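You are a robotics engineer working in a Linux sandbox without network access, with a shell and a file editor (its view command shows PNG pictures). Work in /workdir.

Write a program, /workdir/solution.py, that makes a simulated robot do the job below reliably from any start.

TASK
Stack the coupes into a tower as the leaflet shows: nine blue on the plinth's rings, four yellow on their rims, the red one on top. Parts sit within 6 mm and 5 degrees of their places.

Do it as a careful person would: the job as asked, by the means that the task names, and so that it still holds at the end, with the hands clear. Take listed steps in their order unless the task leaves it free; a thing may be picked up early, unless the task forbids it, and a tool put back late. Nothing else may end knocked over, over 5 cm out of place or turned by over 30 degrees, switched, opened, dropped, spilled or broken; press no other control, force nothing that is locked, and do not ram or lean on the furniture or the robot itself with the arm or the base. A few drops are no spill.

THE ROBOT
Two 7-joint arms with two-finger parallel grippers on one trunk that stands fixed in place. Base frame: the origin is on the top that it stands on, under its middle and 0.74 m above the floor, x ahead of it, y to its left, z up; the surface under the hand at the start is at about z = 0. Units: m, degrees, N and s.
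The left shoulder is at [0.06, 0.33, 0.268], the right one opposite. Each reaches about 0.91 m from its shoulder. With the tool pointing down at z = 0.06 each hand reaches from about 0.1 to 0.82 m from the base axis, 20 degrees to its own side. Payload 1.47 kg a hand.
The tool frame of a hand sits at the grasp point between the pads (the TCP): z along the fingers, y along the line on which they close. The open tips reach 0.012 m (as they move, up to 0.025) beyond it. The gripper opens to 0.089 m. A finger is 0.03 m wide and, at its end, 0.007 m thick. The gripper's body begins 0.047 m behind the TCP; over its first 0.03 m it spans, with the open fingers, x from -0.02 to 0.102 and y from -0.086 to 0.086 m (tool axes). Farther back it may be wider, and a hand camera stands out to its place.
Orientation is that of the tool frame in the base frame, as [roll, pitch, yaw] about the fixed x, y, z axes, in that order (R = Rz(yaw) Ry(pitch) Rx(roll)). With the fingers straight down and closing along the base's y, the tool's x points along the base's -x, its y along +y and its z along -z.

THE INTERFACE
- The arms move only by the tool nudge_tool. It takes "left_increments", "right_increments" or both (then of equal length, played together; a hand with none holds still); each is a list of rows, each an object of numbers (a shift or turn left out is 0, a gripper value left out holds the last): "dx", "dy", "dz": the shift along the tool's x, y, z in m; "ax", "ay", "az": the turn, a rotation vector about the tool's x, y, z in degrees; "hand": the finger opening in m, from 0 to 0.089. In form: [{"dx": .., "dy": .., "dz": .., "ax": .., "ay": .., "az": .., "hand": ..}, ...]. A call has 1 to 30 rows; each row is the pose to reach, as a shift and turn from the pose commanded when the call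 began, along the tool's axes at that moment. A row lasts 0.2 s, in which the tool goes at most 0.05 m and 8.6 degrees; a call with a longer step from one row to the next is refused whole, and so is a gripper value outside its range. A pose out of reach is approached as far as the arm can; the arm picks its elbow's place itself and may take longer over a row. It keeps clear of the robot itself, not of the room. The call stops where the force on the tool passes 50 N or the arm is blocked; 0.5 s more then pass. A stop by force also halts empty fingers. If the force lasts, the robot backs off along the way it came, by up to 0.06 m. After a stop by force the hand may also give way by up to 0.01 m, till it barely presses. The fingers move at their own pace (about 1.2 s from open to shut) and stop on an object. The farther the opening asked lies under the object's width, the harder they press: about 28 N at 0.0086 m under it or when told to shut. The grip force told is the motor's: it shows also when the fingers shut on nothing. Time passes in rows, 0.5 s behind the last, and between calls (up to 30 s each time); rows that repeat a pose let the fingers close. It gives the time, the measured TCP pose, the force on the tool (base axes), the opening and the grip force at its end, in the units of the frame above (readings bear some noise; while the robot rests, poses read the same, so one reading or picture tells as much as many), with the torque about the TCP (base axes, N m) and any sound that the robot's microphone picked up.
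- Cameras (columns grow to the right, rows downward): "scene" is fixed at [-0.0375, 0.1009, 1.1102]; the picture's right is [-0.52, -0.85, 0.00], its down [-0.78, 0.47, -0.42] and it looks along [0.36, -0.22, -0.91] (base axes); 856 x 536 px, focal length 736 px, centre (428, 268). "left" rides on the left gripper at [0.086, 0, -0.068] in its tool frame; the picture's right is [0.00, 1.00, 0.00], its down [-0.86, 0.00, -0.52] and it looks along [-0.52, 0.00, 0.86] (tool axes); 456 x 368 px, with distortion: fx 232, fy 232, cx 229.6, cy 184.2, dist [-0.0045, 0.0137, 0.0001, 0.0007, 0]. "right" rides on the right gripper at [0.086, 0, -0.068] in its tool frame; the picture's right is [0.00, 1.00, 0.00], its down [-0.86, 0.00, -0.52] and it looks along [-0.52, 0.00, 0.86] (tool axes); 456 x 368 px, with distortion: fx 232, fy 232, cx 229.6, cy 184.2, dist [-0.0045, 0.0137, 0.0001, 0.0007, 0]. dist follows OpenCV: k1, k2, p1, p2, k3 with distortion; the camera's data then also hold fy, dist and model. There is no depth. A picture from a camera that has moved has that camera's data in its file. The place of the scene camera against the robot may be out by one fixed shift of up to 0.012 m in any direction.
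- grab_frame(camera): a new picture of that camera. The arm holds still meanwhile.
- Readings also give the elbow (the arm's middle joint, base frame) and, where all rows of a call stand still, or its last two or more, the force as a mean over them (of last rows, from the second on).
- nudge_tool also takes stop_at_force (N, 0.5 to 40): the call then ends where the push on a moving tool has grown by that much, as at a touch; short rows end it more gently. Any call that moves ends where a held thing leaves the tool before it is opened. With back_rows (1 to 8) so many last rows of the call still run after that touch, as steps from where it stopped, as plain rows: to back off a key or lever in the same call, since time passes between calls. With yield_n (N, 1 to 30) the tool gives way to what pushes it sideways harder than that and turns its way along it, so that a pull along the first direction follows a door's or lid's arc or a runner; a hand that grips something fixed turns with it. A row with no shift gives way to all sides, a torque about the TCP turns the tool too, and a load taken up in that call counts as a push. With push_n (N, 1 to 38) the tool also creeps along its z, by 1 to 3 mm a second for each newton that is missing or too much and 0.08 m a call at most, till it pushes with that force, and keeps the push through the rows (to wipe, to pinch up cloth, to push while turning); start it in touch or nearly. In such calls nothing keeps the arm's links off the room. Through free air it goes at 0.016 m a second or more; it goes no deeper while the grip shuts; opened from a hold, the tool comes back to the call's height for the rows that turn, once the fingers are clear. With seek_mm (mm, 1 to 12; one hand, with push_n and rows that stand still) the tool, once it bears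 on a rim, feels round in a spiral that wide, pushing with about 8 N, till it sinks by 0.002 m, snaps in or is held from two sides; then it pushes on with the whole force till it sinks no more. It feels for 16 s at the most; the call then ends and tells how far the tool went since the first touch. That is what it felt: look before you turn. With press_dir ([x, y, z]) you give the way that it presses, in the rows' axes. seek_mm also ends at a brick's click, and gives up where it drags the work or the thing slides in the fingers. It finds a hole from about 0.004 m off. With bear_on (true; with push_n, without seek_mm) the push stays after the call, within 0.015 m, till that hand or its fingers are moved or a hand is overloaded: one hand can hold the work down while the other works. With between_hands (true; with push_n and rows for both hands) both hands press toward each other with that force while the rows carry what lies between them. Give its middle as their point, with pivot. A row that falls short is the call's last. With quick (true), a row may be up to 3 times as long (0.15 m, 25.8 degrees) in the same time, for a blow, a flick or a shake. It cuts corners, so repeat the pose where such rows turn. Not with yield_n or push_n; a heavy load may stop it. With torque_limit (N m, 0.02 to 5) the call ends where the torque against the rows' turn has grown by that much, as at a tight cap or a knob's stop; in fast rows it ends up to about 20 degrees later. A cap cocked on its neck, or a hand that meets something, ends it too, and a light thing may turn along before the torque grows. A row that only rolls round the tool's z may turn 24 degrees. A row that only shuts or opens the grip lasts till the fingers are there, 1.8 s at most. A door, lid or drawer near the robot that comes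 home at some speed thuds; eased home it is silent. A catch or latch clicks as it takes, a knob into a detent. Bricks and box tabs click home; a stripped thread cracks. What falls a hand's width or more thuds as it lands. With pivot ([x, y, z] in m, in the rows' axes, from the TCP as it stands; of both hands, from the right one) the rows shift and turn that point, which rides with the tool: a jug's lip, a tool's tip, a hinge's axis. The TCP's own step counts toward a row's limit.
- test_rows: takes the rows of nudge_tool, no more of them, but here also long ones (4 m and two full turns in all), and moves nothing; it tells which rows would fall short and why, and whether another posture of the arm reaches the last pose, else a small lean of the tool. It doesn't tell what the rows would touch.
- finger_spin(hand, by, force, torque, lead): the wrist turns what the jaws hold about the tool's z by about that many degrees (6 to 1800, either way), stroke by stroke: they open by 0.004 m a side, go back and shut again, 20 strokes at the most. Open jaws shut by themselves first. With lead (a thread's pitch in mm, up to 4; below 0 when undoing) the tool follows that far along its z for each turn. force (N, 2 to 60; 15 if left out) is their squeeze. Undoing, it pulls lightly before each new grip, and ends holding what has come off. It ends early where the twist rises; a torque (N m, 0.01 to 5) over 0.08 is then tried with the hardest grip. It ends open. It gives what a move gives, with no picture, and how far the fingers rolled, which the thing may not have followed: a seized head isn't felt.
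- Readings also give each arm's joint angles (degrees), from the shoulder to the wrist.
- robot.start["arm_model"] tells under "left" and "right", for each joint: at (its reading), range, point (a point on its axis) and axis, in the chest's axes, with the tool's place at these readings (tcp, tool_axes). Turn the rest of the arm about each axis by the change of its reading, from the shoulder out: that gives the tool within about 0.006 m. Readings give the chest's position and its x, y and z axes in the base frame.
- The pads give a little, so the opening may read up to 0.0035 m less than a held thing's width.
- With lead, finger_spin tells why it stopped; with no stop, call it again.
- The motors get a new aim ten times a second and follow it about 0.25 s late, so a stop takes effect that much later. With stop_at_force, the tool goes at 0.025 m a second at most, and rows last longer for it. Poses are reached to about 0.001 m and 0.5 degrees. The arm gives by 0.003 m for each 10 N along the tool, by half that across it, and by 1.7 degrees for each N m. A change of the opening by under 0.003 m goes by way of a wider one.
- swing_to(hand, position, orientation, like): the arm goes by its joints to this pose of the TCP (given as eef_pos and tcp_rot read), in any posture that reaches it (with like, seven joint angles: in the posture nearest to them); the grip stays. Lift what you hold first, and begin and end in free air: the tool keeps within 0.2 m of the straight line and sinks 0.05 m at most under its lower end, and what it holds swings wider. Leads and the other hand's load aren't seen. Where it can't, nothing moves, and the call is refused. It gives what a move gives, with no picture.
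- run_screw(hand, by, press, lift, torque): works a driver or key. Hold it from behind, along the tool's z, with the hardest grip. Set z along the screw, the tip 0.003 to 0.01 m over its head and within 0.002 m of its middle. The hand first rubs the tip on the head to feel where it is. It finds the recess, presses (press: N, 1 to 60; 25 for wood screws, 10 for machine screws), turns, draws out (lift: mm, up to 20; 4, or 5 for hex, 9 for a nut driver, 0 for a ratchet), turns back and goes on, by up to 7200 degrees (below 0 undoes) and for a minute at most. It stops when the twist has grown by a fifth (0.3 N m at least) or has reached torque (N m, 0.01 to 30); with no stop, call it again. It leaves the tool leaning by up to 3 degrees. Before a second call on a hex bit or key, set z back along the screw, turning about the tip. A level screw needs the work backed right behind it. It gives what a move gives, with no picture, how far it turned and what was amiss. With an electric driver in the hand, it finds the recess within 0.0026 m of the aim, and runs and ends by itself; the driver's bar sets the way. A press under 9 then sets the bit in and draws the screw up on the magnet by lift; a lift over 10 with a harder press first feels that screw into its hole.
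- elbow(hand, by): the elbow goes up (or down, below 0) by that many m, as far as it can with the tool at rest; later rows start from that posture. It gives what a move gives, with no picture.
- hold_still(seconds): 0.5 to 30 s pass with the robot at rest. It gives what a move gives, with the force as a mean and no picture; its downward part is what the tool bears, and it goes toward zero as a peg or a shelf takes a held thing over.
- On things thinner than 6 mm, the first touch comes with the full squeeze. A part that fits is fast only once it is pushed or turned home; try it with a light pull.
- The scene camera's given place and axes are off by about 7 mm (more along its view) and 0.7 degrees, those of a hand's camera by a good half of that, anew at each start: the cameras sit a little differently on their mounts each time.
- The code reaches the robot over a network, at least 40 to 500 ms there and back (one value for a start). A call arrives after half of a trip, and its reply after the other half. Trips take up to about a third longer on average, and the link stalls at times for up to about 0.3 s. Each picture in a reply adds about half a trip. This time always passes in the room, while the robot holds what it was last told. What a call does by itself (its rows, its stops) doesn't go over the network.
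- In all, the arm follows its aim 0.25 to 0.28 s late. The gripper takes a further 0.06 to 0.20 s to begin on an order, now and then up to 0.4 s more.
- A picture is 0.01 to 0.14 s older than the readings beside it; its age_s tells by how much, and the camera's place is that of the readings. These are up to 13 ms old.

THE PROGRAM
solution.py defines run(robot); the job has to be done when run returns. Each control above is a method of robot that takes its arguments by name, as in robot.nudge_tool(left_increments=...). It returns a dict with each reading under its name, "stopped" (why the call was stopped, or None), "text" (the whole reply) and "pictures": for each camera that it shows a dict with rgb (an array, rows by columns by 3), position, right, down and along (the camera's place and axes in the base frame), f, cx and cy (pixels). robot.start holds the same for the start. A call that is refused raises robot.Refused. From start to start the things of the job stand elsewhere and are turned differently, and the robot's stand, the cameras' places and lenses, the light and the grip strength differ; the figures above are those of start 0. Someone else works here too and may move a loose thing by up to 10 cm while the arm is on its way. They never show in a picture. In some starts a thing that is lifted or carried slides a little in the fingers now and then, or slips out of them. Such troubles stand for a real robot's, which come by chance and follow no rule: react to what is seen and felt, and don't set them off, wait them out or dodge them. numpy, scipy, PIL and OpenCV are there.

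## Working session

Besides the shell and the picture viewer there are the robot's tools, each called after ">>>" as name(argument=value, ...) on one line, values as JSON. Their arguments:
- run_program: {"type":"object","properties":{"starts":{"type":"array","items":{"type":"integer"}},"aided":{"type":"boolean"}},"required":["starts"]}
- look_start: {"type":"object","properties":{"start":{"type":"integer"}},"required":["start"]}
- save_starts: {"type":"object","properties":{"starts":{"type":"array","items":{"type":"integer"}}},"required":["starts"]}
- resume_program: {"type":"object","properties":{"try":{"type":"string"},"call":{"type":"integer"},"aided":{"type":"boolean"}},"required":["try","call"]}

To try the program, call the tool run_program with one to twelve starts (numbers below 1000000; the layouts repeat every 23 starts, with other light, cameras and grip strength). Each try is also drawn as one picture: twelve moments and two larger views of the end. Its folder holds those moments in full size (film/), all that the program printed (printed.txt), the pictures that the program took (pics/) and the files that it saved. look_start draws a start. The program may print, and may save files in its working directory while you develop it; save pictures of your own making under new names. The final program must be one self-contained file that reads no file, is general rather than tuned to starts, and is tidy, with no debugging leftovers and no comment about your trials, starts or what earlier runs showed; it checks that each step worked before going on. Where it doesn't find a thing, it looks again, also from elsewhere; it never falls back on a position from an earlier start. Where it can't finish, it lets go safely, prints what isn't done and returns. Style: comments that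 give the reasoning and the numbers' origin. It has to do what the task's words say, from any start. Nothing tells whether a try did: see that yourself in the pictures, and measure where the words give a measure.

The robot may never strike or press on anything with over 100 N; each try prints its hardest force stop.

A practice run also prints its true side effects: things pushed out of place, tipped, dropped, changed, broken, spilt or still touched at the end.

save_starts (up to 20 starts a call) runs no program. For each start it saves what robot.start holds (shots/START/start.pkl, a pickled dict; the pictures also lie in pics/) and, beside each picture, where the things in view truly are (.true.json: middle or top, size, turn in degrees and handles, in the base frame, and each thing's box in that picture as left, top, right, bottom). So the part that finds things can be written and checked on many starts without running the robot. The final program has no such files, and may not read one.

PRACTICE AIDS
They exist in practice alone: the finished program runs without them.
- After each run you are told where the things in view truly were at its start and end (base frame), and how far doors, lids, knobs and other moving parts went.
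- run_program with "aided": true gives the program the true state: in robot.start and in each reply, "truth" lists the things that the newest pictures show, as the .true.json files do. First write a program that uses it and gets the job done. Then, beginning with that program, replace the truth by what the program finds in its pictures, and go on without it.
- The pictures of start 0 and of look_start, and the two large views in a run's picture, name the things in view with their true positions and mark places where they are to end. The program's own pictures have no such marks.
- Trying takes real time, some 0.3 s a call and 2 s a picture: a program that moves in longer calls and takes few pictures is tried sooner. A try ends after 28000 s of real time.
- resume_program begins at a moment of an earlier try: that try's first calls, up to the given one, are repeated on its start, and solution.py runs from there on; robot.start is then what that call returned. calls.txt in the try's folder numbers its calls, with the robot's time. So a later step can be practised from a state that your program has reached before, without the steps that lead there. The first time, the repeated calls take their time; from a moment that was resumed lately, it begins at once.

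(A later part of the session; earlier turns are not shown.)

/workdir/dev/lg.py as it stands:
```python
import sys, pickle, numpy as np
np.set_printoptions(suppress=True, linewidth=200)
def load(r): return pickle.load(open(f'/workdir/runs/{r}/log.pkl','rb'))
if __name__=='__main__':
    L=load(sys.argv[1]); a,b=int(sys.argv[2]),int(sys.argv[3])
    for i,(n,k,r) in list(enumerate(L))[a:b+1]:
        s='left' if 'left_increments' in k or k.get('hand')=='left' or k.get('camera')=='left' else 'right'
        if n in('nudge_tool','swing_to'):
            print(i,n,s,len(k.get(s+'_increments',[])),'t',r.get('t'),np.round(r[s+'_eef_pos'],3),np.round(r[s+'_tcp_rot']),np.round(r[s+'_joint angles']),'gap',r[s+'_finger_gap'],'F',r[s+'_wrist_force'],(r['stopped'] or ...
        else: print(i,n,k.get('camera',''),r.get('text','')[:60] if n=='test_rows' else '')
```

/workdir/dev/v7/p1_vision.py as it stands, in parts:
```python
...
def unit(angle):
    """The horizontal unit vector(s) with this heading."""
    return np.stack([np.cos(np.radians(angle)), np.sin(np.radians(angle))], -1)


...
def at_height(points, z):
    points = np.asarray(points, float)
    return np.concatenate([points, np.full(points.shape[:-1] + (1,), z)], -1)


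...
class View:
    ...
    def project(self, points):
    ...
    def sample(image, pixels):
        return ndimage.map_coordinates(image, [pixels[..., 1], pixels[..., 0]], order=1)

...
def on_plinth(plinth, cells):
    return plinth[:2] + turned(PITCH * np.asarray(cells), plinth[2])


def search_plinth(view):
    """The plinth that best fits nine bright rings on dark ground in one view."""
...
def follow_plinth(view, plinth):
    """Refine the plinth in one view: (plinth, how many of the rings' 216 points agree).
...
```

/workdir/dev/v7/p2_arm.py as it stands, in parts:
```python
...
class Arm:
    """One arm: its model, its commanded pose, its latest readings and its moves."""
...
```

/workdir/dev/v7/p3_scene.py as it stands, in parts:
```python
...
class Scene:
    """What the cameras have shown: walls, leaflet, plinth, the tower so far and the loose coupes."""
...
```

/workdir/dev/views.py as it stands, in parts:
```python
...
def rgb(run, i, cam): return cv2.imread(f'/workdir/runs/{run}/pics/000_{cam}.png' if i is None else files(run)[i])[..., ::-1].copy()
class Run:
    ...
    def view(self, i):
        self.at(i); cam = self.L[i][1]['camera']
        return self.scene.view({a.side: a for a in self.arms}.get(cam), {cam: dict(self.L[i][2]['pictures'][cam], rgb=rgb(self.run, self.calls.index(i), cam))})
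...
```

>>> run_program(starts=[200,201,202,203,204,205,206,207,208,209,210,211], aided=true)

```text
start 200: the program ran to its end; ended at 667 s after 425 calls; force stops 0; side effects: none; picture: runs/021_start200/film.png
truly, at the start (base frame, m): slate plinth middle [0.298, -0.021, 0.006], turned -1.0 degrees; blue coupe middle [0.084, 0.128, 0.039], turned 56.0 degrees; blue coupe middle [0.393, -0.513, 0.039], turned -111.0 degrees; blue coupe middle [0.458, -0.221, 0.039], turned -46.0 degrees; blue coupe middle [0.177, 0.17, 0.039], turned -30.0 degrees; blue coupe middle [0.374, -0.347, 0.039], turned -46.0 degrees; blue coupe middle [0.228, 0.322, 0.039], turned -104.0 degrees; blue coupe middle [0.203, -0.383, 0.039], turned -167.0 degrees; blue coupe middle [0.409, 0.16, 0.039], turned -42.0 degrees; blue coupe middle [0.088, -0.164, 0.039], turned 107.0 degrees; yellow coupe middle [0.28, 0.165, 0.039], turned -52.0 degrees; yellow coupe middle [0.194, -0.186, 0.039], turned -27.0 degrees; yellow coupe middle [0.358, 0.336, 0.039], turned -117.0 degrees; yellow coupe middle [0.295, -0.248, 0.039], turned -145.0 degrees; red coupe middle [0.526, 0.228, 0.039], turned 87.0 degrees; leaflet middle [0.614, -0.035, 0.133], turned -91.0 degrees
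truly, at the end (base frame, m): slate plinth middle [0.298, -0.021, 0.006], turned -1.0 degrees; blue coupe middle [0.297, 0.04, 0.051], turned 148.0 degrees; blue coupe middle [0.358, -0.085, 0.051], turned -38.0 degrees; blue coupe middle [0.235, -0.082, 0.051], turned -48.0 degrees; blue coupe middle [0.359, -0.024, 0.051], turned -62.0 degrees; blue coupe middle [0.234, -0.02, 0.051], turned -32.0 degrees; blue coupe middle [0.36, 0.039, 0.051], turned -88.0 degrees; blue coupe middle [0.296, -0.083, 0.051], turned -89.0 degrees; blue coupe middle [0.296, -0.021, 0.051], turned 29.0 degrees; blue coupe middle [0.237, 0.043, 0.051], turned 85.0 degrees; yellow coupe middle [0.265, -0.051, 0.129], turned -77.0 degrees; yellow coupe middle [0.329, 0.011, 0.129], turned 1.0 degrees; yellow coupe middle [0.327, -0.052, 0.129], turned -180.0 degrees; yellow coupe middle [0.267, 0.01, 0.129], turned -121.0 degrees; red coupe middle [0.298, -0.02, 0.207], turned 24.0 degrees
Trouble: the fingers did not close on a bowl.
Trouble: the right hand has no way to the blue coupe.
The tower stands.

start 201: the program ran to its end; ended at 554 s after 367 calls; force stops 0; side effects: none; picture: runs/021_start201/film.png
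truly, at the start (base frame, m): slate plinth middle [0.383, -0.004, 0.006], turned 90.0 degrees; blue coupe middle [0.204, 0.182, 0.039], turned 166.0 degrees; blue coupe middle [0.086, -0.23, 0.039], turned -54.0 degrees; blue coupe middle [0.139, -0.045, 0.039], turned 74.0 degrees; blue coupe middle [0.296, 0.213, 0.039], turned 57.0 degrees; blue coupe middle [0.445, -0.185, 0.039], turned -133.0 degrees; blue coupe middle [0.393, 0.241, 0.039], turned -109.0 degrees; blue coupe middle [0.328, -0.322, 0.039], turned -172.0 degrees; blue coupe middle [0.447, 0.349, 0.039], turned 155.0 degrees; blue coupe middle [0.35, -0.2, 0.039], turned 46.0 degrees; yellow coupe middle [0.113, 0.17, 0.039], turned -77.0 degrees; yellow coupe middle [0.423, -0.286, 0.039], turned -174.0 degrees; yellow coupe middle [0.308, 0.37, 0.039], turned 57.0 degrees; yellow coupe middle [0.224, -0.236, 0.039], turned 155.0 degrees; red coupe middle [0.143, 0.048, 0.039], turned 60.0 degrees; leaflet middle [0.615, 0.007, 0.133], turned -91.0 degrees
truly, at the end (base frame, m): slate plinth middle [0.383, -0.004, 0.006], turned 90.0 degrees; blue coupe middle [0.443, -0.064, 0.051], turned 121.0 degrees; blue coupe middle [0.381, 0.058, 0.051], turned -116.0 degrees; blue coupe middle [0.319, -0.064, 0.051], turned 44.0 degrees; blue coupe middle [0.383, -0.002, 0.051], turned 38.0 degrees; blue coupe middle [0.318, 0.059, 0.051], turned -124.0 degrees; blue coupe middle [0.444, -0.002, 0.051], turned -140.0 degrees; blue coupe middle [0.442, 0.059, 0.051], turned -128.0 degrees; blue coupe middle [0.381, -0.065, 0.051], turned 107.0 degrees; blue coupe middle [0.319, -0.002, 0.051], turned 76.0 degrees; yellow coupe middle [0.353, -0.035, 0.129], turned -50.0 degrees; yellow coupe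 middle [0.351, 0.028, 0.129], turned -150.0 degrees; yellow coupe middle [0.414, 0.028, 0.129], turned 2.0 degrees; yellow coupe middle [0.415, -0.034, 0.129], turned -176.0 degrees; red coupe middle [0.384, -0.005, 0.207], turned 73.0 degrees
Trouble: the blue coupe is not where it was seen.
The tower stands.

start 202: the program ran to its end; ended at 719 s after 419 calls; force stops 0; side effects: none; picture: runs/021_start202/film.png
truly, at the start (base frame, m): slate plinth middle [0.371, 0.088, 0.006], turned 83.0 degrees; blue coupe middle [0.28, 0.334, 0.039], turned -80.0 degrees; blue coupe middle [0.515, -0.246, 0.039], turned -32.0 degrees; blue coupe middle [0.237, -0.382, 0.039], turned 129.0 degrees; blue coupe middle [0.068, 0.194, 0.039], turned -39.0 degrees; blue coupe middle [0.105, 0.032, 0.039], turned 103.0 degrees; blue coupe middle [0.421, 0.303, 0.039], turned -133.0 degrees; blue coupe middle [0.288, -0.128, 0.039], turned -109.0 degrees; blue coupe middle [0.499, 0.464, 0.039], turned -102.0 degrees; blue coupe middle [0.163, -0.26, 0.039], turned 125.0 degrees; yellow coupe middle [0.259, 0.446, 0.039], turned 80.0 degrees; yellow coupe middle [0.109, -0.108, 0.039], turned -150.0 degrees; yellow coupe middle [0.395, 0.393, 0.039], turned -105.0 degrees; yellow coupe middle [0.378, -0.159, 0.039], turned 73.0 degrees; red coupe middle [0.194, 0.265, 0.039], turned -32.0 degrees; leaflet middle [0.612, 0.114, 0.133], turned -93.0 degrees
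truly, at the end (base frame, m): slate plinth middle [0.371, 0.088, 0.006], turned 83.0 degrees; blue coupe middle [0.31, 0.095, 0.051], turned -88.0 degrees; blue coupe middle [0.431, 0.079, 0.051], turned 10.0 degrees; blue coupe middle [0.44, 0.142, 0.051], turned -162.0 degrees; blue coupe middle [0.3, 0.034, 0.051], turned 68.0 degrees; blue coupe middle [0.423, 0.017, 0.051], turned 132.0 degrees; blue coupe middle [0.364, 0.026, 0.051], turned 178.0 degrees; blue coupe middle [0.37, 0.087, 0.051], turned -98.0 degrees; blue coupe middle [0.316, 0.157, 0.051], turned -157.0 degrees; blue coupe middle [0.377, 0.15, 0.051], turned 143.0 degrees; yellow coupe middle [0.397, 0.053, 0.129], turned 13.0 degrees; yellow coupe middle [0.406, 0.114, 0.129], turned -104.0 degrees; yellow coupe middle [0.335, 0.061, 0.129], turned -168.0 degrees; yellow coupe middle [0.342, 0.122, 0.129], turned 97.0 degrees; red coupe middle [0.371, 0.089, 0.207], turned 18.0 degrees
The tower stands.

start 203: the program ran to its end; ended at 700 s after 407 calls; force stops 0; side effects: none; picture: runs/021_start203/film.png
truly, at the start (base frame, m): slate plinth middle [0.219, 0.028, 0.006], turned -94.0 degrees; blue coupe middle [0.205, 0.338, 0.039], turned -129.0 degrees; blue coupe middle [0.362, -0.289, 0.039], turned -129.0 degrees; blue coupe middle [0.508, 0.275, 0.039], turned -143.0 degrees; blue coupe middle [0.183, -0.183, 0.039], turned 150.0 degrees; blue coupe middle [0.377, 0.325, 0.039], turned 16.0 degrees; blue coupe middle [0.33, -0.462, 0.039], turned -17.0 degrees; blue coupe middle [0.37, -0.172, 0.039], turned 100.0 degrees; blue coupe middle [0.207, -0.28, 0.039], turned 44.0 degrees; yellow coupe middle [0.141, 0.22, 0.039], turned 129.0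 degrees; yellow coupe middle [0.429, -0.515, 0.039], turned 27.0 degrees; yellow coupe middle [0.296, 0.228, 0.039], turned 50.0 degrees; yellow coupe middle [0.219, -0.381, 0.039], turned 159.0 degrees; red coupe middle [0.457, -0.067, 0.039], turned 44.0 degrees; leaflet middle [0.621, -0.154, 0.133], turned -90.0 degrees
truly, at the end (base frame, m): slate plinth middle [0.219, 0.028, 0.006], turned -94.0 degrees; blue coupe middle [0.284, 0.085, 0.051], turned -105.0 degrees; blue coupe middle [0.214, -0.034, 0.051], turned -8.0 degrees; blue coupe middle [0.156, 0.03, 0.051], turned -51.0 degrees; blue coupe middle [0.218, 0.027, 0.051], turned 160.0 degrees; blue coupe middle [0.281, 0.023, 0.051], turned 163.0 degrees; blue coupe middle [0.278, -0.038, 0.051], turned 14.0 degrees; blue coupe middle [0.16, 0.094, 0.051], turned 95.0 degrees; blue coupe middle [0.152, -0.031, 0.051], turned 116.0 degrees; blue coupe middle [0.223, 0.089, 0.051], turned 72.0 degrees; yellow coupe middle [0.252, 0.056, 0.129], turned 119.0 degrees; yellow coupe middle [0.191, 0.062, 0.129], turned 125.0 degrees; yellow coupe middle [0.249, -0.004, 0.129], turned 115.0 degrees; yellow coupe middle [0.186, -0.001, 0.129], turned -142.0 degrees; red coupe middle [0.22, 0.028, 0.207], turned 25.0 degrees
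The tower stands.

start 204: the program ran to its end; ended at 566 s after 376 calls; force stops 0; side effects: none; picture: runs/021_start204/film.png
truly, at the start (base frame, m): slate plinth middle [0.201, 0.059, 0.006], turned -104.0 degrees; blue coupe middle [0.303, 0.362, 0.039], turned 147.0 degrees; blue coupe middle [0.252, -0.137, 0.039], turned -16.0 degrees; blue coupe middle [0.127, -0.194, 0.039], turned 60.0 degrees; blue coupe middle [0.434, 0.055, 0.039], turned -138.0 degrees; blue coupe middle [0.317, 0.48, 0.039], turned -52.0 degrees; blue coupe middle [0.45, -0.184, 0.039], turned -138.0 degrees; blue coupe middle [0.501, 0.386, 0.039], turned -163.0 degrees; blue coupe middle [0.342, -0.13, 0.039], turned 112.0 degrees; yellow coupe middle [0.463, 0.476, 0.039], turned 18.0 degrees; yellow coupe middle [0.548, -0.275, 0.039], turned -169.0 degrees; yellow coupe middle [0.243, 0.253, 0.039], turned 81.0 degrees; yellow coupe middle [0.215, -0.259, 0.039], turned -167.0 degrees; red coupe middle [0.437, 0.177, 0.039], turned -42.0 degrees; leaflet middle [0.607, 0.095, 0.133], turned -91.0 degrees
truly, at the end (base frame, m): slate plinth middle [0.201, 0.059, 0.006], turned -104.0 degrees; blue coupe middle [0.245, -0.016, 0.051], turned 156.0 degrees; blue coupe middle [0.141, 0.073, 0.051], turned 15.0 degrees; blue coupe middle [0.125, 0.014, 0.051], turned 118.0 degrees; blue coupe middle [0.274, 0.105, 0.051], turned 71.0 degrees; blue coupe middle [0.199, 0.058, 0.051], turned -108.0 degrees; blue coupe middle [0.259, 0.045, 0.051], turned -141.0 degrees; blue coupe middle [0.186, -0.001, 0.051], turned -82.0 degrees; blue coupe middle [0.214, 0.118, 0.051], turned 131.0 degrees; blue coupe middle [0.154, 0.134, 0.051],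 turned 153.0 degrees; yellow coupe middle [0.163, 0.037, 0.129], turned -75.0 degrees; yellow coupe middle [0.178, 0.096, 0.129], turned -109.0 degrees; yellow coupe middle [0.223, 0.022, 0.129], turned 71.0 degrees; yellow coupe middle [0.236, 0.08, 0.129], turned -135.0 degrees; red coupe middle [0.201, 0.059, 0.207], turned -94.0 degrees
Trouble: the yellow coupe is not where it was seen.
The tower stands.

start 205: the program ran to its end; ended at 672 s after 455 calls; force stops 0; side effects: none; picture: runs/021_start205/film.png
truly, at the start (base frame, m): slate plinth middle [0.245, -0.15, 0.006], turned -90.0 degrees; blue coupe middle [0.107, 0.005, 0.039], turned -7.0 degrees; blue coupe middle [0.233, -0.323, 0.039], turned -18.0 degrees; blue coupe middle [0.205, -0.595, 0.039], turned 53.0 degrees; blue coupe middle [0.142, 0.126, 0.039], turned 179.0 degrees; blue coupe middle [0.066, -0.446, 0.039], turned 63.0 degrees; blue coupe middle [0.286, 0.281, 0.039], turned 82.0 degrees; blue coupe middle [0.063, -0.198, 0.039], turned -54.0 degrees; blue coupe middle [0.409, -0.193, 0.039], turned 171.0 degrees; blue coupe middle [0.192, -0.474, 0.039], turned -31.0 degrees; yellow coupe middle [0.226, 0.124, 0.039], turned -109.0 degrees; yellow coupe middle [0.431, -0.487, 0.039], turned 53.0 degrees; yellow coupe middle [0.367, 0.094, 0.039], turned 116.0 degrees; yellow coupe middle [0.377, -0.325, 0.039], turned -121.0 degrees; red coupe middle [0.412, -0.046, 0.039], turned -66.0 degrees; leaflet middle [0.575, -0.175, 0.133], turned -90.0 degrees
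truly, at the end (base frame, m): slate plinth middle [0.245, -0.15, 0.006], turned -90.0 degrees; blue coupe middle [0.244, -0.213, 0.051], turned 30.0 degrees; blue coupe middle [0.305, -0.089, 0.051], turned -2.0 degrees; blue coupe middle [0.244, -0.089, 0.051], turned 175.0 degrees; blue coupe middle [0.306, -0.213, 0.051], turned -173.0 degrees; blue coupe middle [0.244, -0.151, 0.051], turned 34.0 degrees; blue coupe middle [0.306, -0.15, 0.051], turned 22.0 degrees; blue coupe middle [0.183, -0.151, 0.051], turned 13.0 degrees; blue coupe middle [0.183, -0.089, 0.051], turned -150.0 degrees; blue coupe middle [0.182, -0.212, 0.051], turned 89.0 degrees; yellow coupe middle [0.275, -0.12, 0.129], turned -12.0 degrees; yellow coupe middle [0.213, -0.12, 0.129], turned 121.0 degrees; yellow coupe middle [0.276, -0.181, 0.129], turned 44.0 degrees; yellow coupe middle [0.214, -0.182, 0.129], turned -91.0 degrees; red coupe middle [0.246, -0.151, 0.207], turned -75.0 degrees
Trouble: the fingers did not close on a bowl.
The tower stands.

start 206: the program ran to its end; ended at 572 s after 398 calls; force stops 0; side effects: none; picture: runs/021_start206/film.png
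truly, at the start (base frame, m): slate plinth middle [0.261, -0.004, 0.006], turned 178.0 degrees; blue coupe middle [0.102, 0.163, 0.039], turned -35.0 degrees; blue coupe middle [0.147, -0.18, 0.039], turned 76.0 degrees; blue coupe middle [0.271, -0.173, 0.039], turned -66.0 degrees; blue coupe middle [0.27, 0.294, 0.039], turned -63.0 degrees; blue coupe middle [0.53, -0.287, 0.039], turned 90.0 degrees; blue coupe middle [0.321, 0.421, 0.039], turned 7.0 degrees; blue coupe middle [0.361, -0.313, 0.039], turned -25.0 degrees; blue coupe middle [0.44, 0.167, 0.039], turned 152.0 degrees; blue coupe middle [0.201, -0.323, 0.039], turned 151.0 degrees; yellow coupe middle [0.195, 0.184, 0.039], turned 31.0 degrees; yellow coupe middle [0.196, -0.41, 0.039], turned 174.0 degrees; yellow coupe middle [0.418, 0.356, 0.039], turned 57.0 degrees; yellow coupe middle [0.431, -0.033, 0.039], turned 31.0 degrees; red coupe middle [0.351, 0.193, 0.039], turned 173.0 degrees; leaflet middle [0.603, 0.041, 0.133], turned -92.0 degrees
truly, at the end (base frame, m): slate plinth middle [0.261, -0.004, 0.006], turned 178.0 degrees; blue coupe middle [0.319, -0.007, 0.051], turned -5.0 degrees; blue coupe middle [0.323, 0.056, 0.051], turned 73.0 degrees; blue coupe middle [0.195, -0.063, 0.051], turned -46.0 degrees; blue coupe middle [0.32, -0.069, 0.051], turned -122.0 degrees; blue coupe middle [0.199, 0.061, 0.051], turned 149.0 degrees; blue coupe middle [0.259, -0.004, 0.051], turned -75.0 degrees; blue coupe middle [0.196, -0.001, 0.051], turned 44.0 degrees; blue coupe middle [0.257, -0.066, 0.051], turned -157.0 degrees; blue coupe middle [0.261, 0.056, 0.051], turned -178.0 degrees; yellow coupe middle [0.291, 0.026, 0.129], turned -2.0 degrees; yellow coupe middle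 [0.228, 0.028, 0.129], turned -98.0 degrees; yellow coupe middle [0.288, -0.036, 0.129], turned 95.0 degrees; yellow coupe middle [0.227, -0.033, 0.129], turned 51.0 degrees; red coupe middle [0.259, -0.005, 0.207], turned -150.0 degrees
The tower stands.

start 207: the program ran to its end; ended at 154 s after 138 calls; force stops 0; side effects: none; picture: runs/021_start207/film.png
truly, at the start (base frame, m): slate plinth middle [0.379, -0.195, 0.006], turned -2.0 degrees; blue coupe middle [0.221, 0.147, 0.039], turned -99.0 degrees; blue coupe middle [0.279, -0.388, 0.039], turned -149.0 degrees; blue coupe middle [0.519, -0.61, 0.039], turned 161.0 degrees; blue coupe middle [0.247, 0.039, 0.039], turned 114.0 degrees; blue coupe middle [0.451, -0.449, 0.039], turned -106.0 degrees; blue coupe middle [0.46, 0.186, 0.039], turned 1.0 degrees; blue coupe middle [0.398, -0.612, 0.039], turned 76.0 degrees; blue coupe middle [0.43, 0.021, 0.039], turned -46.0 degrees; blue coupe middle [0.081, -0.202, 0.039], turned 173.0 degrees; yellow coupe middle [0.112, -0.112, 0.039], turned -83.0 degrees; yellow coupe middle [0.351, 0.187, 0.039], turned -130.0 degrees; yellow coupe middle [0.4, -0.353, 0.039], turned -172.0 degrees; red coupe middle [0.209, -0.226, 0.039], turned -87.0 degrees; leaflet middle [0.608, -0.188, 0.133], turned -90.0 degrees
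truly, at the end (base frame, m): slate plinth middle [0.379, -0.195, 0.006], turned -2.0 degrees; blue coupe middle [0.221, 0.147, 0.039], turned -99.0 degrees; blue coupe middle [0.279, -0.388, 0.039], turned -149.0 degrees; blue coupe middle [0.519, -0.61, 0.039], turned 161.0 degrees; blue coupe middle [0.247, 0.039, 0.039], turned 114.0 degrees; blue coupe middle [0.451, -0.449, 0.039], turned -106.0 degrees; blue coupe middle [0.46, 0.186, 0.039], turned 1.0 degrees; blue coupe middle [0.398, -0.612, 0.039], turned 76.0 degrees; blue coupe middle [0.43, 0.021, 0.039], turned -46.0 degrees; blue coupe middle [0.081, -0.202, 0.039], turned 173.0 degrees; yellow coupe middle [0.112, -0.112, 0.039], turned -83.0 degrees; yellow coupe middle [0.152, -0.441, 0.039], turned -43.0 degrees; yellow coupe middle [0.351, 0.187, 0.039], turned -130.0 degrees; yellow coupe middle [0.4, -0.353, 0.039], turned -172.0 degrees; red coupe middle [0.209, -0.226, 0.039], turned -87.0 degrees; leaflet middle [0.608, -0.188, 0.133], turned -90.0 degrees
Trouble: the plinth was not found.
Trouble: the plinth was not found.
Trouble: the plinth was not found.
Trouble: the plinth was not found.
Trouble: the plinth was not found.
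Trouble: the plinth was not found.
Trouble: the plinth was not found.
Trouble: the plinth was not found.
Not done: blue at [-1.0, -1.0], blue at [-1.0, 0.0], blue at [-1.0, 1.0], blue at [0.0, -1.0], blue at [0.0, 0.0], blue at [0.0, 1.0], blue at [1.0, -1.0], blue at [1.0, 0.0], blue at [1.0, 1.0], yellow at [-0.5, -0.5], yellow at [-0.5, 0.5], yellow at [0.5, -0.5], yellow at [0.5, 0.5], red at [0.0, 0.0].

start 208: the program ran to its end; ended at 715 s after 481 calls; force stops 0; side effects: none; picture: runs/021_start208/film.png
truly, at the start (base frame, m): slate plinth middle [0.254, -0.153, 0.006], turned 84.0 degrees; blue coupe middle [0.324, 0.057, 0.039], turned -152.0 degrees; blue coupe middle [0.254, -0.361, 0.039], turned 116.0 degrees; blue coupe middle [0.435, -0.676, 0.039], turned -54.0 degrees; blue coupe middle [0.153, 0.179, 0.039], turned -118.0 degrees; blue coupe middle [0.407, -0.478, 0.039], turned -48.0 degrees; blue coupe middle [0.345, 0.16, 0.039], turned 28.0 degrees; blue coupe middle [0.533, -0.539, 0.039], turned -29.0 degrees; blue coupe middle [0.444, -0.032, 0.039], turned -67.0 degrees; blue coupe middle [0.155, -0.487, 0.039], turned 9.0 degrees; yellow coupe middle [0.181, 0.045, 0.039], turned 25.0 degrees; yellow coupe middle [0.264, -0.602, 0.039], turned 122.0 degrees; yellow coupe middle [0.595, 0.108, 0.039], turned 73.0 degrees; yellow coupe middle [0.321, -0.45, 0.039], turned -88.0 degrees; red coupe middle [0.444, -0.135, 0.039], turned -62.0 degrees; leaflet middle [0.609, -0.217, 0.133], turned -91.0 degrees
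truly, at the end (base frame, m): slate plinth middle [0.254, -0.153, 0.006], turned 84.0 degrees; blue coupe middle [0.186, -0.208, 0.051], turned -67.0 degrees; blue coupe middle [0.32, -0.098, 0.051], turned 164.0 degrees; blue coupe middle [0.252, -0.154, 0.051], turned 43.0 degrees; blue coupe middle [0.259, -0.092, 0.051], turned -68.0 degrees; blue coupe middle [0.19, -0.147, 0.051], turned 15.0 degrees; blue coupe middle [0.315, -0.159, 0.051], turned -3.0 degrees; blue coupe middle [0.196, -0.085, 0.051], turned 50.0 degrees; blue coupe middle [0.308, -0.222, 0.051], turned -81.0 degrees; blue coupe middle [0.247, -0.215, 0.051], turned 1.0 degrees; yellow coupe middle [0.224, -0.119, 0.129], turned -8.0 degrees; yellow coupe middle [0.28, -0.187, 0.129], turned -146.0 degrees; yellow coupe middle [0.287, -0.126, 0.129], turned 27.0 degrees; yellow coupe middle [0.22, -0.18, 0.129], turned -23.0 degrees; red coupe middle [0.254, -0.153, 0.207], turned -49.0 degrees
Trouble: the fingers did not close on a bowl.
The tower stands.

start 209: the program ran to its end; ended at 546 s after 360 calls; force stops 0; side effects: none; picture: runs/021_start209/film.png
truly, at the start (base frame, m): slate plinth middle [0.255, 0.024, 0.006], turned -177.0 degrees; blue coupe middle [0.315, 0.438, 0.039], turned -3.0 degrees; blue coupe middle [0.259, -0.152, 0.039], turned -43.0 degrees; blue coupe middle [0.302, -0.318, 0.039], turned 38.0 degrees; blue coupe middle [0.066, 0.106, 0.039], turned 82.0 degrees; blue coupe middle [0.447, -0.034, 0.039], turned -83.0 degrees; blue coupe middle [0.292, 0.223, 0.039], turned 158.0 degrees; blue coupe middle [0.581, -0.286, 0.039], turned -97.0 degrees; blue coupe middle [0.069, 0.209, 0.039], turned 37.0 degrees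; blue coupe middle [0.186, -0.246, 0.039], turned -166.0 degrees; yellow coupe middle [0.433, 0.222, 0.039], turned -156.0 degrees; yellow coupe middle [0.095, -0.173, 0.039], turned -34.0 degrees; yellow coupe middle [0.507, 0.323, 0.039], turned 33.0 degrees; yellow coupe middle [0.41, -0.184, 0.039], turned -111.0 degrees; red coupe middle [0.401, 0.417, 0.039], turned 120.0 degrees; leaflet middle [0.625, 0.051, 0.133], turned -90.0 degrees
truly, at the end (base frame, m): slate plinth middle [0.255, 0.024, 0.006], turned -177.0 degrees; blue coupe middle [0.258, -0.036, 0.051], turned -83.0 degrees; blue coupe middle [0.191, 0.084, 0.051], turned -113.0 degrees; blue coupe middle [0.314, 0.091, 0.051], turned 98.0 degrees; blue coupe middle [0.317, 0.029, 0.051], turned 128.0 degrees; blue coupe middle [0.253, 0.087, 0.051], turned -57.0 degrees; blue coupe middle [0.254, 0.025, 0.051], turned 142.0 degrees; blue coupe middle [0.194, 0.021, 0.051], turned -38.0 degrees; blue coupe middle [0.196, -0.039, 0.051], turned 34.0 degrees; blue coupe middle [0.32, -0.033, 0.051], turned 140.0 degrees; yellow coupe middle [0.222, 0.053, 0.129], turned 150.0 degrees; yellow coupe middle [0.289, -0.004, 0.129], turned -49.0 degrees; yellow coupe middle [0.226, -0.007, 0.129], turned -24.0 degrees; yellow coupe middle [0.285, 0.057, 0.129], turned -87.0 degrees; red coupe middle [0.254, 0.024, 0.207], turned 50.0 degrees
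The tower stands.

start 210: the program ran to its end; ended at 599 s after 372 calls; force stops 0; side effects: none; picture: runs/021_start210/film.png
truly, at the start (base frame, m): slate plinth middle [0.223, -0.096, 0.006], turned -78.0 degrees; blue coupe middle [0.389, 0.161, 0.039], turned -10.0 degrees; blue coupe middle [0.423, -0.151, 0.039], turned -73.0 degrees; blue coupe middle [0.572, -0.347, 0.039], turned 170.0 degrees; blue coupe middle [0.231, 0.098, 0.039], turned -52.0 degrees; blue coupe middle [0.213, -0.322, 0.039], turned 125.0 degrees; blue coupe middle [0.282, 0.259, 0.039], turned 60.0 degrees; blue coupe middle [0.308, -0.29, 0.039], turned 119.0 degrees; blue coupe middle [0.417, -0.029, 0.039], turned -70.0 degrees; blue coupe middle [0.388, -0.515, 0.039], turned -130.0 degrees; yellow coupe middle [0.141, 0.154, 0.039], turned 15.0 degrees; yellow coupe middle [0.412, -0.387, 0.039], turned -6.0 degrees; yellow coupe middle [0.483, 0.244, 0.039], turned 164.0 degrees; yellow coupe middle [0.161, -0.435, 0.039], turned 26.0 degrees; red coupe middle [0.391, 0.258, 0.039], turned 133.0 degrees; leaflet middle [0.593, -0.07, 0.133], turned -84.0 degrees
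truly, at the end (base frame, m): slate plinth middle [0.223, -0.096, 0.006], turned -78.0 degrees; blue coupe middle [0.175, -0.169, 0.051], turned -45.0 degrees; blue coupe middle [0.209, -0.034, 0.051], turned -26.0 degrees; blue coupe middle [0.162, -0.109, 0.051], turned -116.0 degrees; blue coupe middle [0.282, -0.081, 0.051], turned -31.0 degrees; blue coupe middle [0.297, -0.142, 0.051], turned 110.0 degrees; blue coupe middle [0.235, -0.155, 0.051], turned 1.0 degrees; blue coupe middle [0.268, -0.021, 0.051], turned 167.0 degrees; blue coupe middle [0.149, -0.049, 0.051], turned -52.0 degrees; blue coupe middle [0.222, -0.095, 0.051], turned -43.0 degrees; yellow coupe middle [0.26, -0.118, 0.129], turned -69.0 degrees; yellow coupe middle [0.185, -0.072, 0.129], turned 61.0 degrees; yellow coupe middle [0.199, -0.132, 0.129], turned 129.0 degrees; yellow coupe middle [0.246, -0.058, 0.129], turned 131.0 degrees; red coupe middle [0.222, -0.096, 0.207], turned 113.0 degrees
The tower stands.

start 211: the program ran to its end; ended at 535 s after 376 calls; force stops 0; side effects: none; picture: runs/021_start211/film.png
truly, at the start (base frame, m): slate plinth middle [0.246, -0.003, 0.006], turned -84.0 degrees; blue coupe middle [0.309, 0.293, 0.039], turned -24.0 degrees; blue coupe middle [0.286, -0.205, 0.039], turned 10.0 degrees; blue coupe middle [0.428, -0.18, 0.039], turned 9.0 degrees; blue coupe middle [0.428, 0.427, 0.039], turned 138.0 degrees; blue coupe middle [0.439, -0.27, 0.039], turned -177.0 degrees; blue coupe middle [0.399, 0.293, 0.039], turned 88.0 degrees; blue coupe middle [0.324, -0.361, 0.039], turned 91.0 degrees; blue coupe middle [0.108, 0.168, 0.039], turned -42.0 degrees; blue coupe middle [0.472, -0.397, 0.039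], turned 74.0 degrees; yellow coupe middle [0.241, 0.401, 0.039], turned 143.0 degrees; yellow coupe middle [0.181, -0.286, 0.039], turned 116.0 degrees; yellow coupe middle [0.183, 0.301, 0.039], turned 67.0 degrees; yellow coupe middle [0.435, -0.065, 0.039], turned 103.0 degrees; red coupe middle [0.2, 0.212, 0.039], turned -71.0 degrees; leaflet middle [0.614, -0.018, 0.133], turned -89.0 degrees
truly, at the end (base frame, m): slate plinth middle [0.246, -0.003, 0.006], turned -84.0 degrees; blue coupe middle [0.183, -0.009, 0.051], turned -84.0 degrees; blue coupe middle [0.3, 0.067, 0.051], turned -58.0 degrees; blue coupe middle [0.244, -0.002, 0.051], turned 53.0 degrees; blue coupe middle [0.238, 0.06, 0.051], turned 54.0 degrees; blue coupe middle [0.306, 0.006, 0.051], turned -135.0 degrees; blue coupe middle [0.19, -0.07, 0.051], turned 25.0 degrees; blue coupe middle [0.251, -0.063, 0.051], turned 148.0 degrees; blue coupe middle [0.176, 0.053, 0.051], turned -37.0 degrees; blue coupe middle [0.312, -0.056, 0.051], turned 134.0 degrees; yellow coupe middle [0.218, -0.036, 0.129], turned 106.0 degrees; yellow coupe middle [0.271, 0.031, 0.129], turned 86.0 degrees; yellow coupe middle [0.278, -0.031, 0.129], turned 39.0 degrees; yellow coupe middle [0.212, 0.025, 0.129], turned 133.0 degrees; red coupe middle [0.246, -0.003, 0.207], turned -96.0 degrees
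The tower stands.
```

```bash
cd /workdir/runs; head -40 021_start207/dbg.txt | cut -c1-200; ls 021_start207/pics | head -20; cat /tmp/mock_j.txt; cd ../dev; python3 lg.py 021_start207 0 30 | cut -c1-200
```

```text
[0] room: leaflet [ 0.502 -0.192  0.   ] walls [-0.808  0.432] 0.75
[0] cal scene 37 [ 0.3636 -0.1903 -2.6614  0.0232]
[0] cal left 122 [ 0.4342 -0.1977 -2.0785  0.0199]
[0] cal right 144 [ 0.3748 -0.1985 -2.3755  0.0112]
[6] cal left 30 [ 0.3901 -0.1369 -2.0868  0.0131]
[7] cal scene 44 [ 0.3644 -0.1906 -2.6604  0.0217]
[10] cal right 22 [ 0.3822 -0.1916 -2.3407  0.0106]
[11] cal scene 35 [ 0.3642 -0.1905 -2.6557  0.0218]
[14] cal left 0 [-0.082 -0.018  1.     0.012]
[15] cal scene 24 [ 0.3636 -0.1903 -2.697   0.0231]
[18] cal right 32 [ 0.3808 -0.1908 -2.3639  0.0112]
[19] cal scene 25 [ 0.3636 -0.1905 -2.778   0.0232]
[19]    no way left [  0.46   0.     0.36 180.     0.   -39.52] no last [ 0.047 -0.018  0.057  0.018  0.406] [  0.45   0.14   0.51 180.04   0.01 -26.18]
[19]    no way right [  0.46  -0.     0.36 180.     0.    39.52] no last reach [  0.5   -0.09   0.51 180.     0.02  28.25]
[19]    no way left [  0.3    0.05   0.36 180.     0.   -49.4 ] no last [-0.009  0.078  0.089  0.044  0.464] [  0.31   0.06   0.51 180.01   0.   -48.14]
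[19]    no way right [  0.3   -0.05   0.36 180.     0.    49.4 ] no last [-0.009  0.299  0.089  0.044  0.412] [  0.31  -0.06   0.51 180.     0.01  48.14]
[19] TROUBLE the plinth was not found [  0.36    0.1     0.36  180.06    0.02  -37.521] [  0.36   -0.1     0.36  180.      0.06   37.481] 
[20] cal scene 37 [ 0.3636 -0.1903 -2.6614  0.0232]
[20] cal left 122 [ 0.4342 -0.1977 -2.0785  0.0199]
[20] cal right 144 [ 0.3748 -0.1985 -2.3755  0.0112]
[23] cal left 29 [ 0.3907 -0.1361 -1.9987  0.0141]
[24] cal scene 26 [ 0.3642 -0.1906 -2.6595  0.022 ]
[27] cal right 23 [ 0.3823 -0.1917 -2.313   0.0105]
[28] cal scene 29 [ 0.3635 -0.1903 -2.7106  0.0234]
[31] cal left 0 [-0.082 -0.018  3.     0.012]
[32] cal scene 35 [ 0.3639 -0.1906 -2.7047  0.0225]
[35] cal right 33 [ 0.3809 -0.1904 -2.348   0.0112]
[36] cal scene 23 [ 0.3646 -0.1906 -2.6338  0.0216]
[36]    no way left [  0.46   0.     0.36 180.     0.   -39.52] no last [ 0.047 -0.025  0.047  0.01   0.399] [  0.47   0.13   0.51 179.98  -0.01 -26.36]
[36]    no way right [  0.46  -0.     0.36 180.     0.    39.52] no last reach [  0.5   -0.06   0.51 179.99  -0.01  31.14]
[36]    no way left [  0.3    0.05   0.36 180.     0.   -49.4 ] no last [-0.008  0.079  0.089  0.044  0.464] [  0.31   0.06   0.51 180.    -0.   -48.13]
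[36]    no way right [  0.3   -0.05   0.36 180.     0.    49.4 ] no last [-0.008  0.299  0.089  0.044  0.412] [  0.31  -0.06   0.51 180.    -0.    48.13]
[36] TROUBLE the plinth was not found [  0.36    0.1     0.36  179.96   -0.02  -37.461] [  0.36   -0.1     0.36  179.96   -0.02   37.421] 
[37] cal scene 37 [ 0.3636 -0.1903 -2.6614  0.0232]
[37] cal left 122 [ 0.4342 -0.1977 -2.0785  0.0199]
[37] cal right 144 [ 0.3748 -0.1985 -2.3755  0.0112]
[40] cal left 28 [ 0.39   -0.1371 -2.1233  0.0133]
[41] cal scene 27 [ 0.365  -0.1911 -2.4475  0.0204]
[44] cal right 20 [ 0.3823 -0.1915 -2.333   0.0105]
[45] cal scene 30 [ 0.364  -0.1904 -2.5762  0.0226]
000_left.json
000_left.png
000_right.json
000_right.png
000_scene.json
000_scene.png
007_left.json
007_left.png
008_scene.json
008_scene.png
012_right.json
012_right.png
013_scene.json
013_scene.png
016_left.json
016_left.png
017_scene.json
017_scene.png
020_right.json
020_right.png
0 start  
1 test_rows  every row is in reach
2 nudge_tool left 4 t 2.8 [ 0.462 -0.002  0.313] [-180.    0. -180.] [  32.    8.    8.   93.   -1.   79. -140.] gap 0.0699 F [0.6, 1.1, 0.7] 
3 swing_to left 0 t 4.1 [ 0.462 -0.002  0.313] [-180.    0. -180.] [  16.    9.   26.   93.   -4.   79. -138.] gap 0.0699 F [-0.5, -0.4, -0.6] 
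4 test_rows  every row is in reach
5 nudge_tool left 22 t 9.5 [0.42 0.22 0.36] [180.  -0. -17.] [ -0. -20.  14. 115.   5.  85.  -5.] gap 0.0699 F [-1.0, 0.6, -0.3] 
6 grab_frame left 
7 grab_frame scene 
8 test_rows  every row is in reach
9 nudge_tool right 29 t 17.5 [ 0.421 -0.219  0.36 ] [-180.    0.   17.] [ -5. -20.  18. 114.   6.  85.  -6.] gap 0.0699 F [0.5, -0.3, 0.4] 
10 grab_frame right 
11 grab_frame scene 
12 test_rows  every row is in reach
13 nudge_tool left 5 t 20.6 [0.36  0.099 0.36 ] [-180.    0.  -38.] [  9. -21.  23. 114.   8.  85.  -8.] gap 0.0699 F [-0.6, 0.7, -0.6] 
14 grab_frame left 
15 grab_frame scene 
16 test_rows  every row is in reach
17 nudge_tool right 5 t 24.0 [ 0.36  -0.099  0.361] [180.   0.  38.] [  4. -21.  26. 114.   9.  86.  -9.] gap 0.0699 F [-0.6, 0.4, 0.3] 
18 grab_frame right 
19 grab_frame scene 
20 hold_still  
21 test_rows  every row is in reach
22 nudge_tool left 5 t 32.3 [0.42 0.22 0.36] [180.   0. -17.] [  0. -20.  13. 115.   5.  85.  -4.] gap 0.0699 F [0.6, 0.8, 0.2] 
23 grab_frame left 
24 grab_frame scene 
25 test_rows  every row is in reach
26 nudge_tool right 5 t 35.6 [ 0.42 -0.22  0.36] [-180.    0.   17.] [ -7. -21.  19. 115.   7.  85.  -7.] gap 0.0699 F [-0.1, -0.9, 0.1] 
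27 grab_frame right 
28 grab_frame scene 
29 test_rows  every row is in reach
30 nudge_tool left 5 t 39.0 [0.359 0.101 0.36 ] [180.  -0. -37.] [ 10. -21.  22. 115.   8.  85.  -8.] gap 0.0699 F [0.1, -0.6, 0.0] 
```

View /workdir/runs/021_start207/pics/000_scene.png

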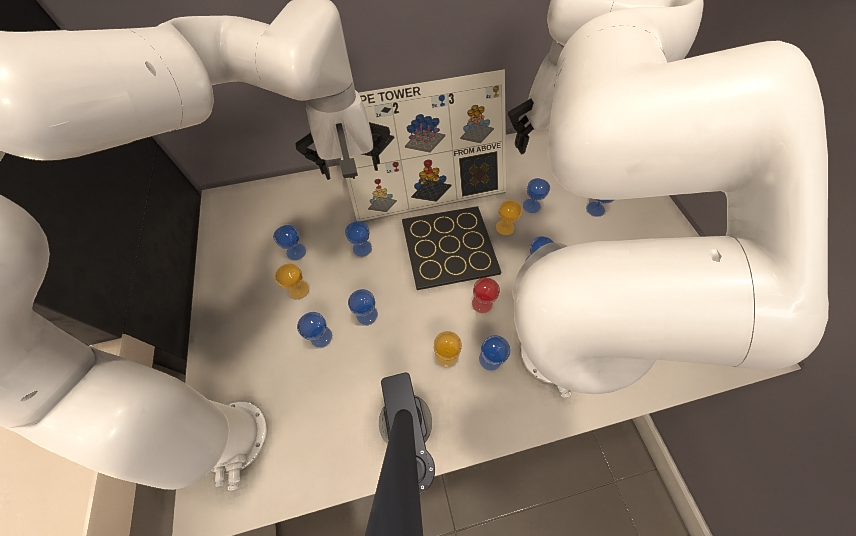

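```bash
cd /workdir/dev; cat > /tmp/r.py <<'E'
import sys, types, glob, os
sys.path.insert(0,'/workdir/dev'); sys.dont_write_bytecode=True
import views as V, lg, numpy as np, cv2
S=V.S
run=sys.argv[1]; L=lg.load(run)
st = dict(L[0][2]); st['pictures'] = {c: dict(p, rgb=V.rgb(run, None, c)) for c, p in st['pictures'].items()}
R=V.Run.__new__(V.Run); R.run,R.L=run,L
rob = types.SimpleNamespace(start=st); R.arms=[S.Arm(rob, s) for s in ('left','right')]; R.scene=S.Scene(rob,R.arms); R.calls=[i for i,x in enumerate(L) if x[0]=='grab_frame']
print(R.scene.white)
vs=R.scene.first_views+[R.view(i) for i in R.calls[:8]]
for v in vs:
    p,n=S.follow_plinth(v,S.search_plinth(v)); reach=0.004
    steps=np.linspace(-reach,reach,41)
    spokes=S.unit(np.arange(0,360,15))[:,None]*(S.RING_RADIUS+steps)[:,None]
    pixels=v.project(S.at_height(S.on_plinth(p,S.RINGS)[:,None,None]+spokes,p[3]))
    grey=v.sample(v.grey,pixels); ground,peak=np.percentile(grey,30,-1),grey.max(-1)
    w=np.maximum(grey-(ground+peak)[...,None]/2,0)+1e-9; w/=w.sum(-1,keepdims=True); mid=w@steps; spread=np.sqrt((w*(steps-mid[...,None])**2).sum(-1))
    tint=v.sample(np.maximum.reduce(list(v.tint.values())),pixels)[...,[0,-1]].max(-1)
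    print(v.camera,n,p.round(3),'contrast',(peak>1.4*ground+0.05).sum(),'spread',(spread<0.0011).sum(),'mid',(abs(mid)<reach-.0015).sum(),'clear',(v.sample(v.clear,pixels).min(-1)>.99).sum(),'tint',(tint<.5).sum(),'| ground %.2f peak %.2f spread %.2f'%(np.median(ground),np.median(peak),np.median(spread)*1000), 'mm/px %.2f'%(np.linalg.norm(v.position-np.append(p[:2],0))/v.focal[0]*1000))
E
python3 /tmp/r.py 021_start207; python3 /tmp/r.py 021_start208
```

```text
{'scene': array([212., 193., 171.], dtype=float32), 'right': array([204., 174., 147.], dtype=float32), 'left': array([180., 162., 139.], dtype=float32)}
scene 37 [ 0.364 -0.19  -2.661  0.023] contrast 214 spread 216 mid 216 clear 216 tint 42 | ground 0.31 peak 0.74 spread 0.63 mm/px 2.60
left 122 [ 0.434 -0.198 -2.078  0.02 ] contrast 135 spread 179 mid 176 clear 193 tint 216 | ground 0.31 peak 0.95 spread 0.49 mm/px 1.61
right 144 [ 0.375 -0.198 -2.375  0.011] contrast 145 spread 216 mid 216 clear 216 tint 216 | ground 0.44 peak 0.71 spread 0.77 mm/px 1.80
left 30 [ 0.39  -0.137 -2.087  0.013] contrast 44 spread 86 mid 176 clear 94 tint 216 | ground 0.00 peak 0.00 spread 2.37 mm/px 2.38
scene 44 [ 0.364 -0.191 -2.66   0.022] contrast 214 spread 216 mid 216 clear 216 tint 52 | ground 0.30 peak 0.74 spread 0.63 mm/px 2.60
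right 22 [ 0.382 -0.192 -2.341  0.011] contrast 20 spread 216 mid 216 clear 216 tint 216 | ground 0.56 peak 0.73 spread 0.79 mm/px 1.92
scene 35 [ 0.364 -0.191 -2.656  0.022] contrast 213 spread 216 mid 216 clear 216 tint 41 | ground 0.29 peak 0.71 spread 0.63 mm/px 2.60
left 0 [-0.082 -0.018  1.     0.012] contrast 36 spread 168 mid 97 clear 216 tint 214 | ground 0.59 peak 0.68 spread 0.74 mm/px 2.88
scene 24 [ 0.364 -0.19  -2.697  0.023] contrast 214 spread 216 mid 216 clear 216 tint 27 | ground 0.29 peak 0.71 spread 0.63 mm/px 2.60
right 32 [ 0.381 -0.191 -2.364  0.011] contrast 32 spread 216 mid 216 clear 216 tint 216 | ground 0.44 peak 0.60 spread 0.79 mm/px 1.95
scene 25 [ 0.364 -0.19  -2.778  0.023] contrast 214 spread 216 mid 216 clear 216 tint 30 | ground 0.26 peak 0.65 spread 0.63 mm/px 2.60
{'scene': array([162., 149., 135.], dtype=float32), 'right': array([161., 156., 144.], dtype=float32), 'left': array([169., 161., 148.], dtype=float32)}
scene 84 [ 0.31  -0.158 -4.908  0.01 ] contrast 136 spread 196 mid 159 clear 216 tint 173 | ground 0.36 peak 0.95 spread 0.64 mm/px 2.41
left 117 [ 0.322 -0.162 -5.664  0.013] contrast 128 spread 177 mid 165 clear 189 tint 216 | ground 0.41 peak 1.06 spread 0.53 mm/px 1.83
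right 0 [ 0.608 -0.174 -3.     0.012] contrast 16 spread 109 mid 129 clear 0 tint 204 | ground 0.08 peak 0.11 spread 1.06 mm/px 3.88
left 115 [ 0.255 -0.087 -5.466  0.014] contrast 129 spread 179 mid 180 clear 187 tint 216 | ground 0.38 peak 0.89 spread 0.65 mm/px 2.45
scene 82 [ 0.31  -0.158 -4.998  0.009] contrast 136 spread 195 mid 168 clear 216 tint 170 | ground 0.36 peak 0.96 spread 0.64 mm/px 2.41
right 0 [ 0.257 -0.15  -5.807  0.014] contrast 0 spread 216 mid 216 clear 216 tint 216 | ground 0.58 peak 0.71 spread 0.79 mm/px 2.14
scene 119 [ 0.248 -0.153 -4.954  0.01 ] contrast 167 spread 214 mid 172 clear 216 tint 168 | ground 0.35 peak 0.92 spread 0.64 mm/px 2.38
left 176 [ 0.25  -0.147 -5.557  0.013] contrast 186 spread 186 mid 210 clear 176 tint 216 | ground 0.42 peak 1.15 spread 0.54 mm/px 2.16
left 216 [ 0.26  -0.155 -5.6    0.014] contrast 216 spread 216 mid 216 clear 216 tint 216 | ground 0.26 peak 0.95 spread 0.46 mm/px 1.32
left 200 [ 0.254 -0.147 -5.644  0.014] contrast 204 spread 204 mid 216 clear 200 tint 216 | ground 0.35 peak 1.05 spread 0.44 mm/px 1.26
left 213 [ 0.247 -0.154 -5.668  0.014] contrast 216 spread 216 mid 216 clear 213 tint 216 | ground 0.34 peak 0.94 spread 0.44 mm/px 1.32
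```

```bash
cd /workdir/runs/021_start207/pics; python3 -c "
import cv2, numpy as np
a=cv2.imread('000_right.png'); b=cv2.imread('012_right.png'); c=cv2.imread('007_left.png'); d=cv2.imread('000_left.png')
cv2.imwrite('/workdir/dev/z.png', cv2.resize(np.vstack([np.hstack([a,b]),np.hstack([d,c])]),None,fx=1.5,fy=1.5,interpolation=cv2.INTER_CUBIC))"
```

```text
(no output)
```

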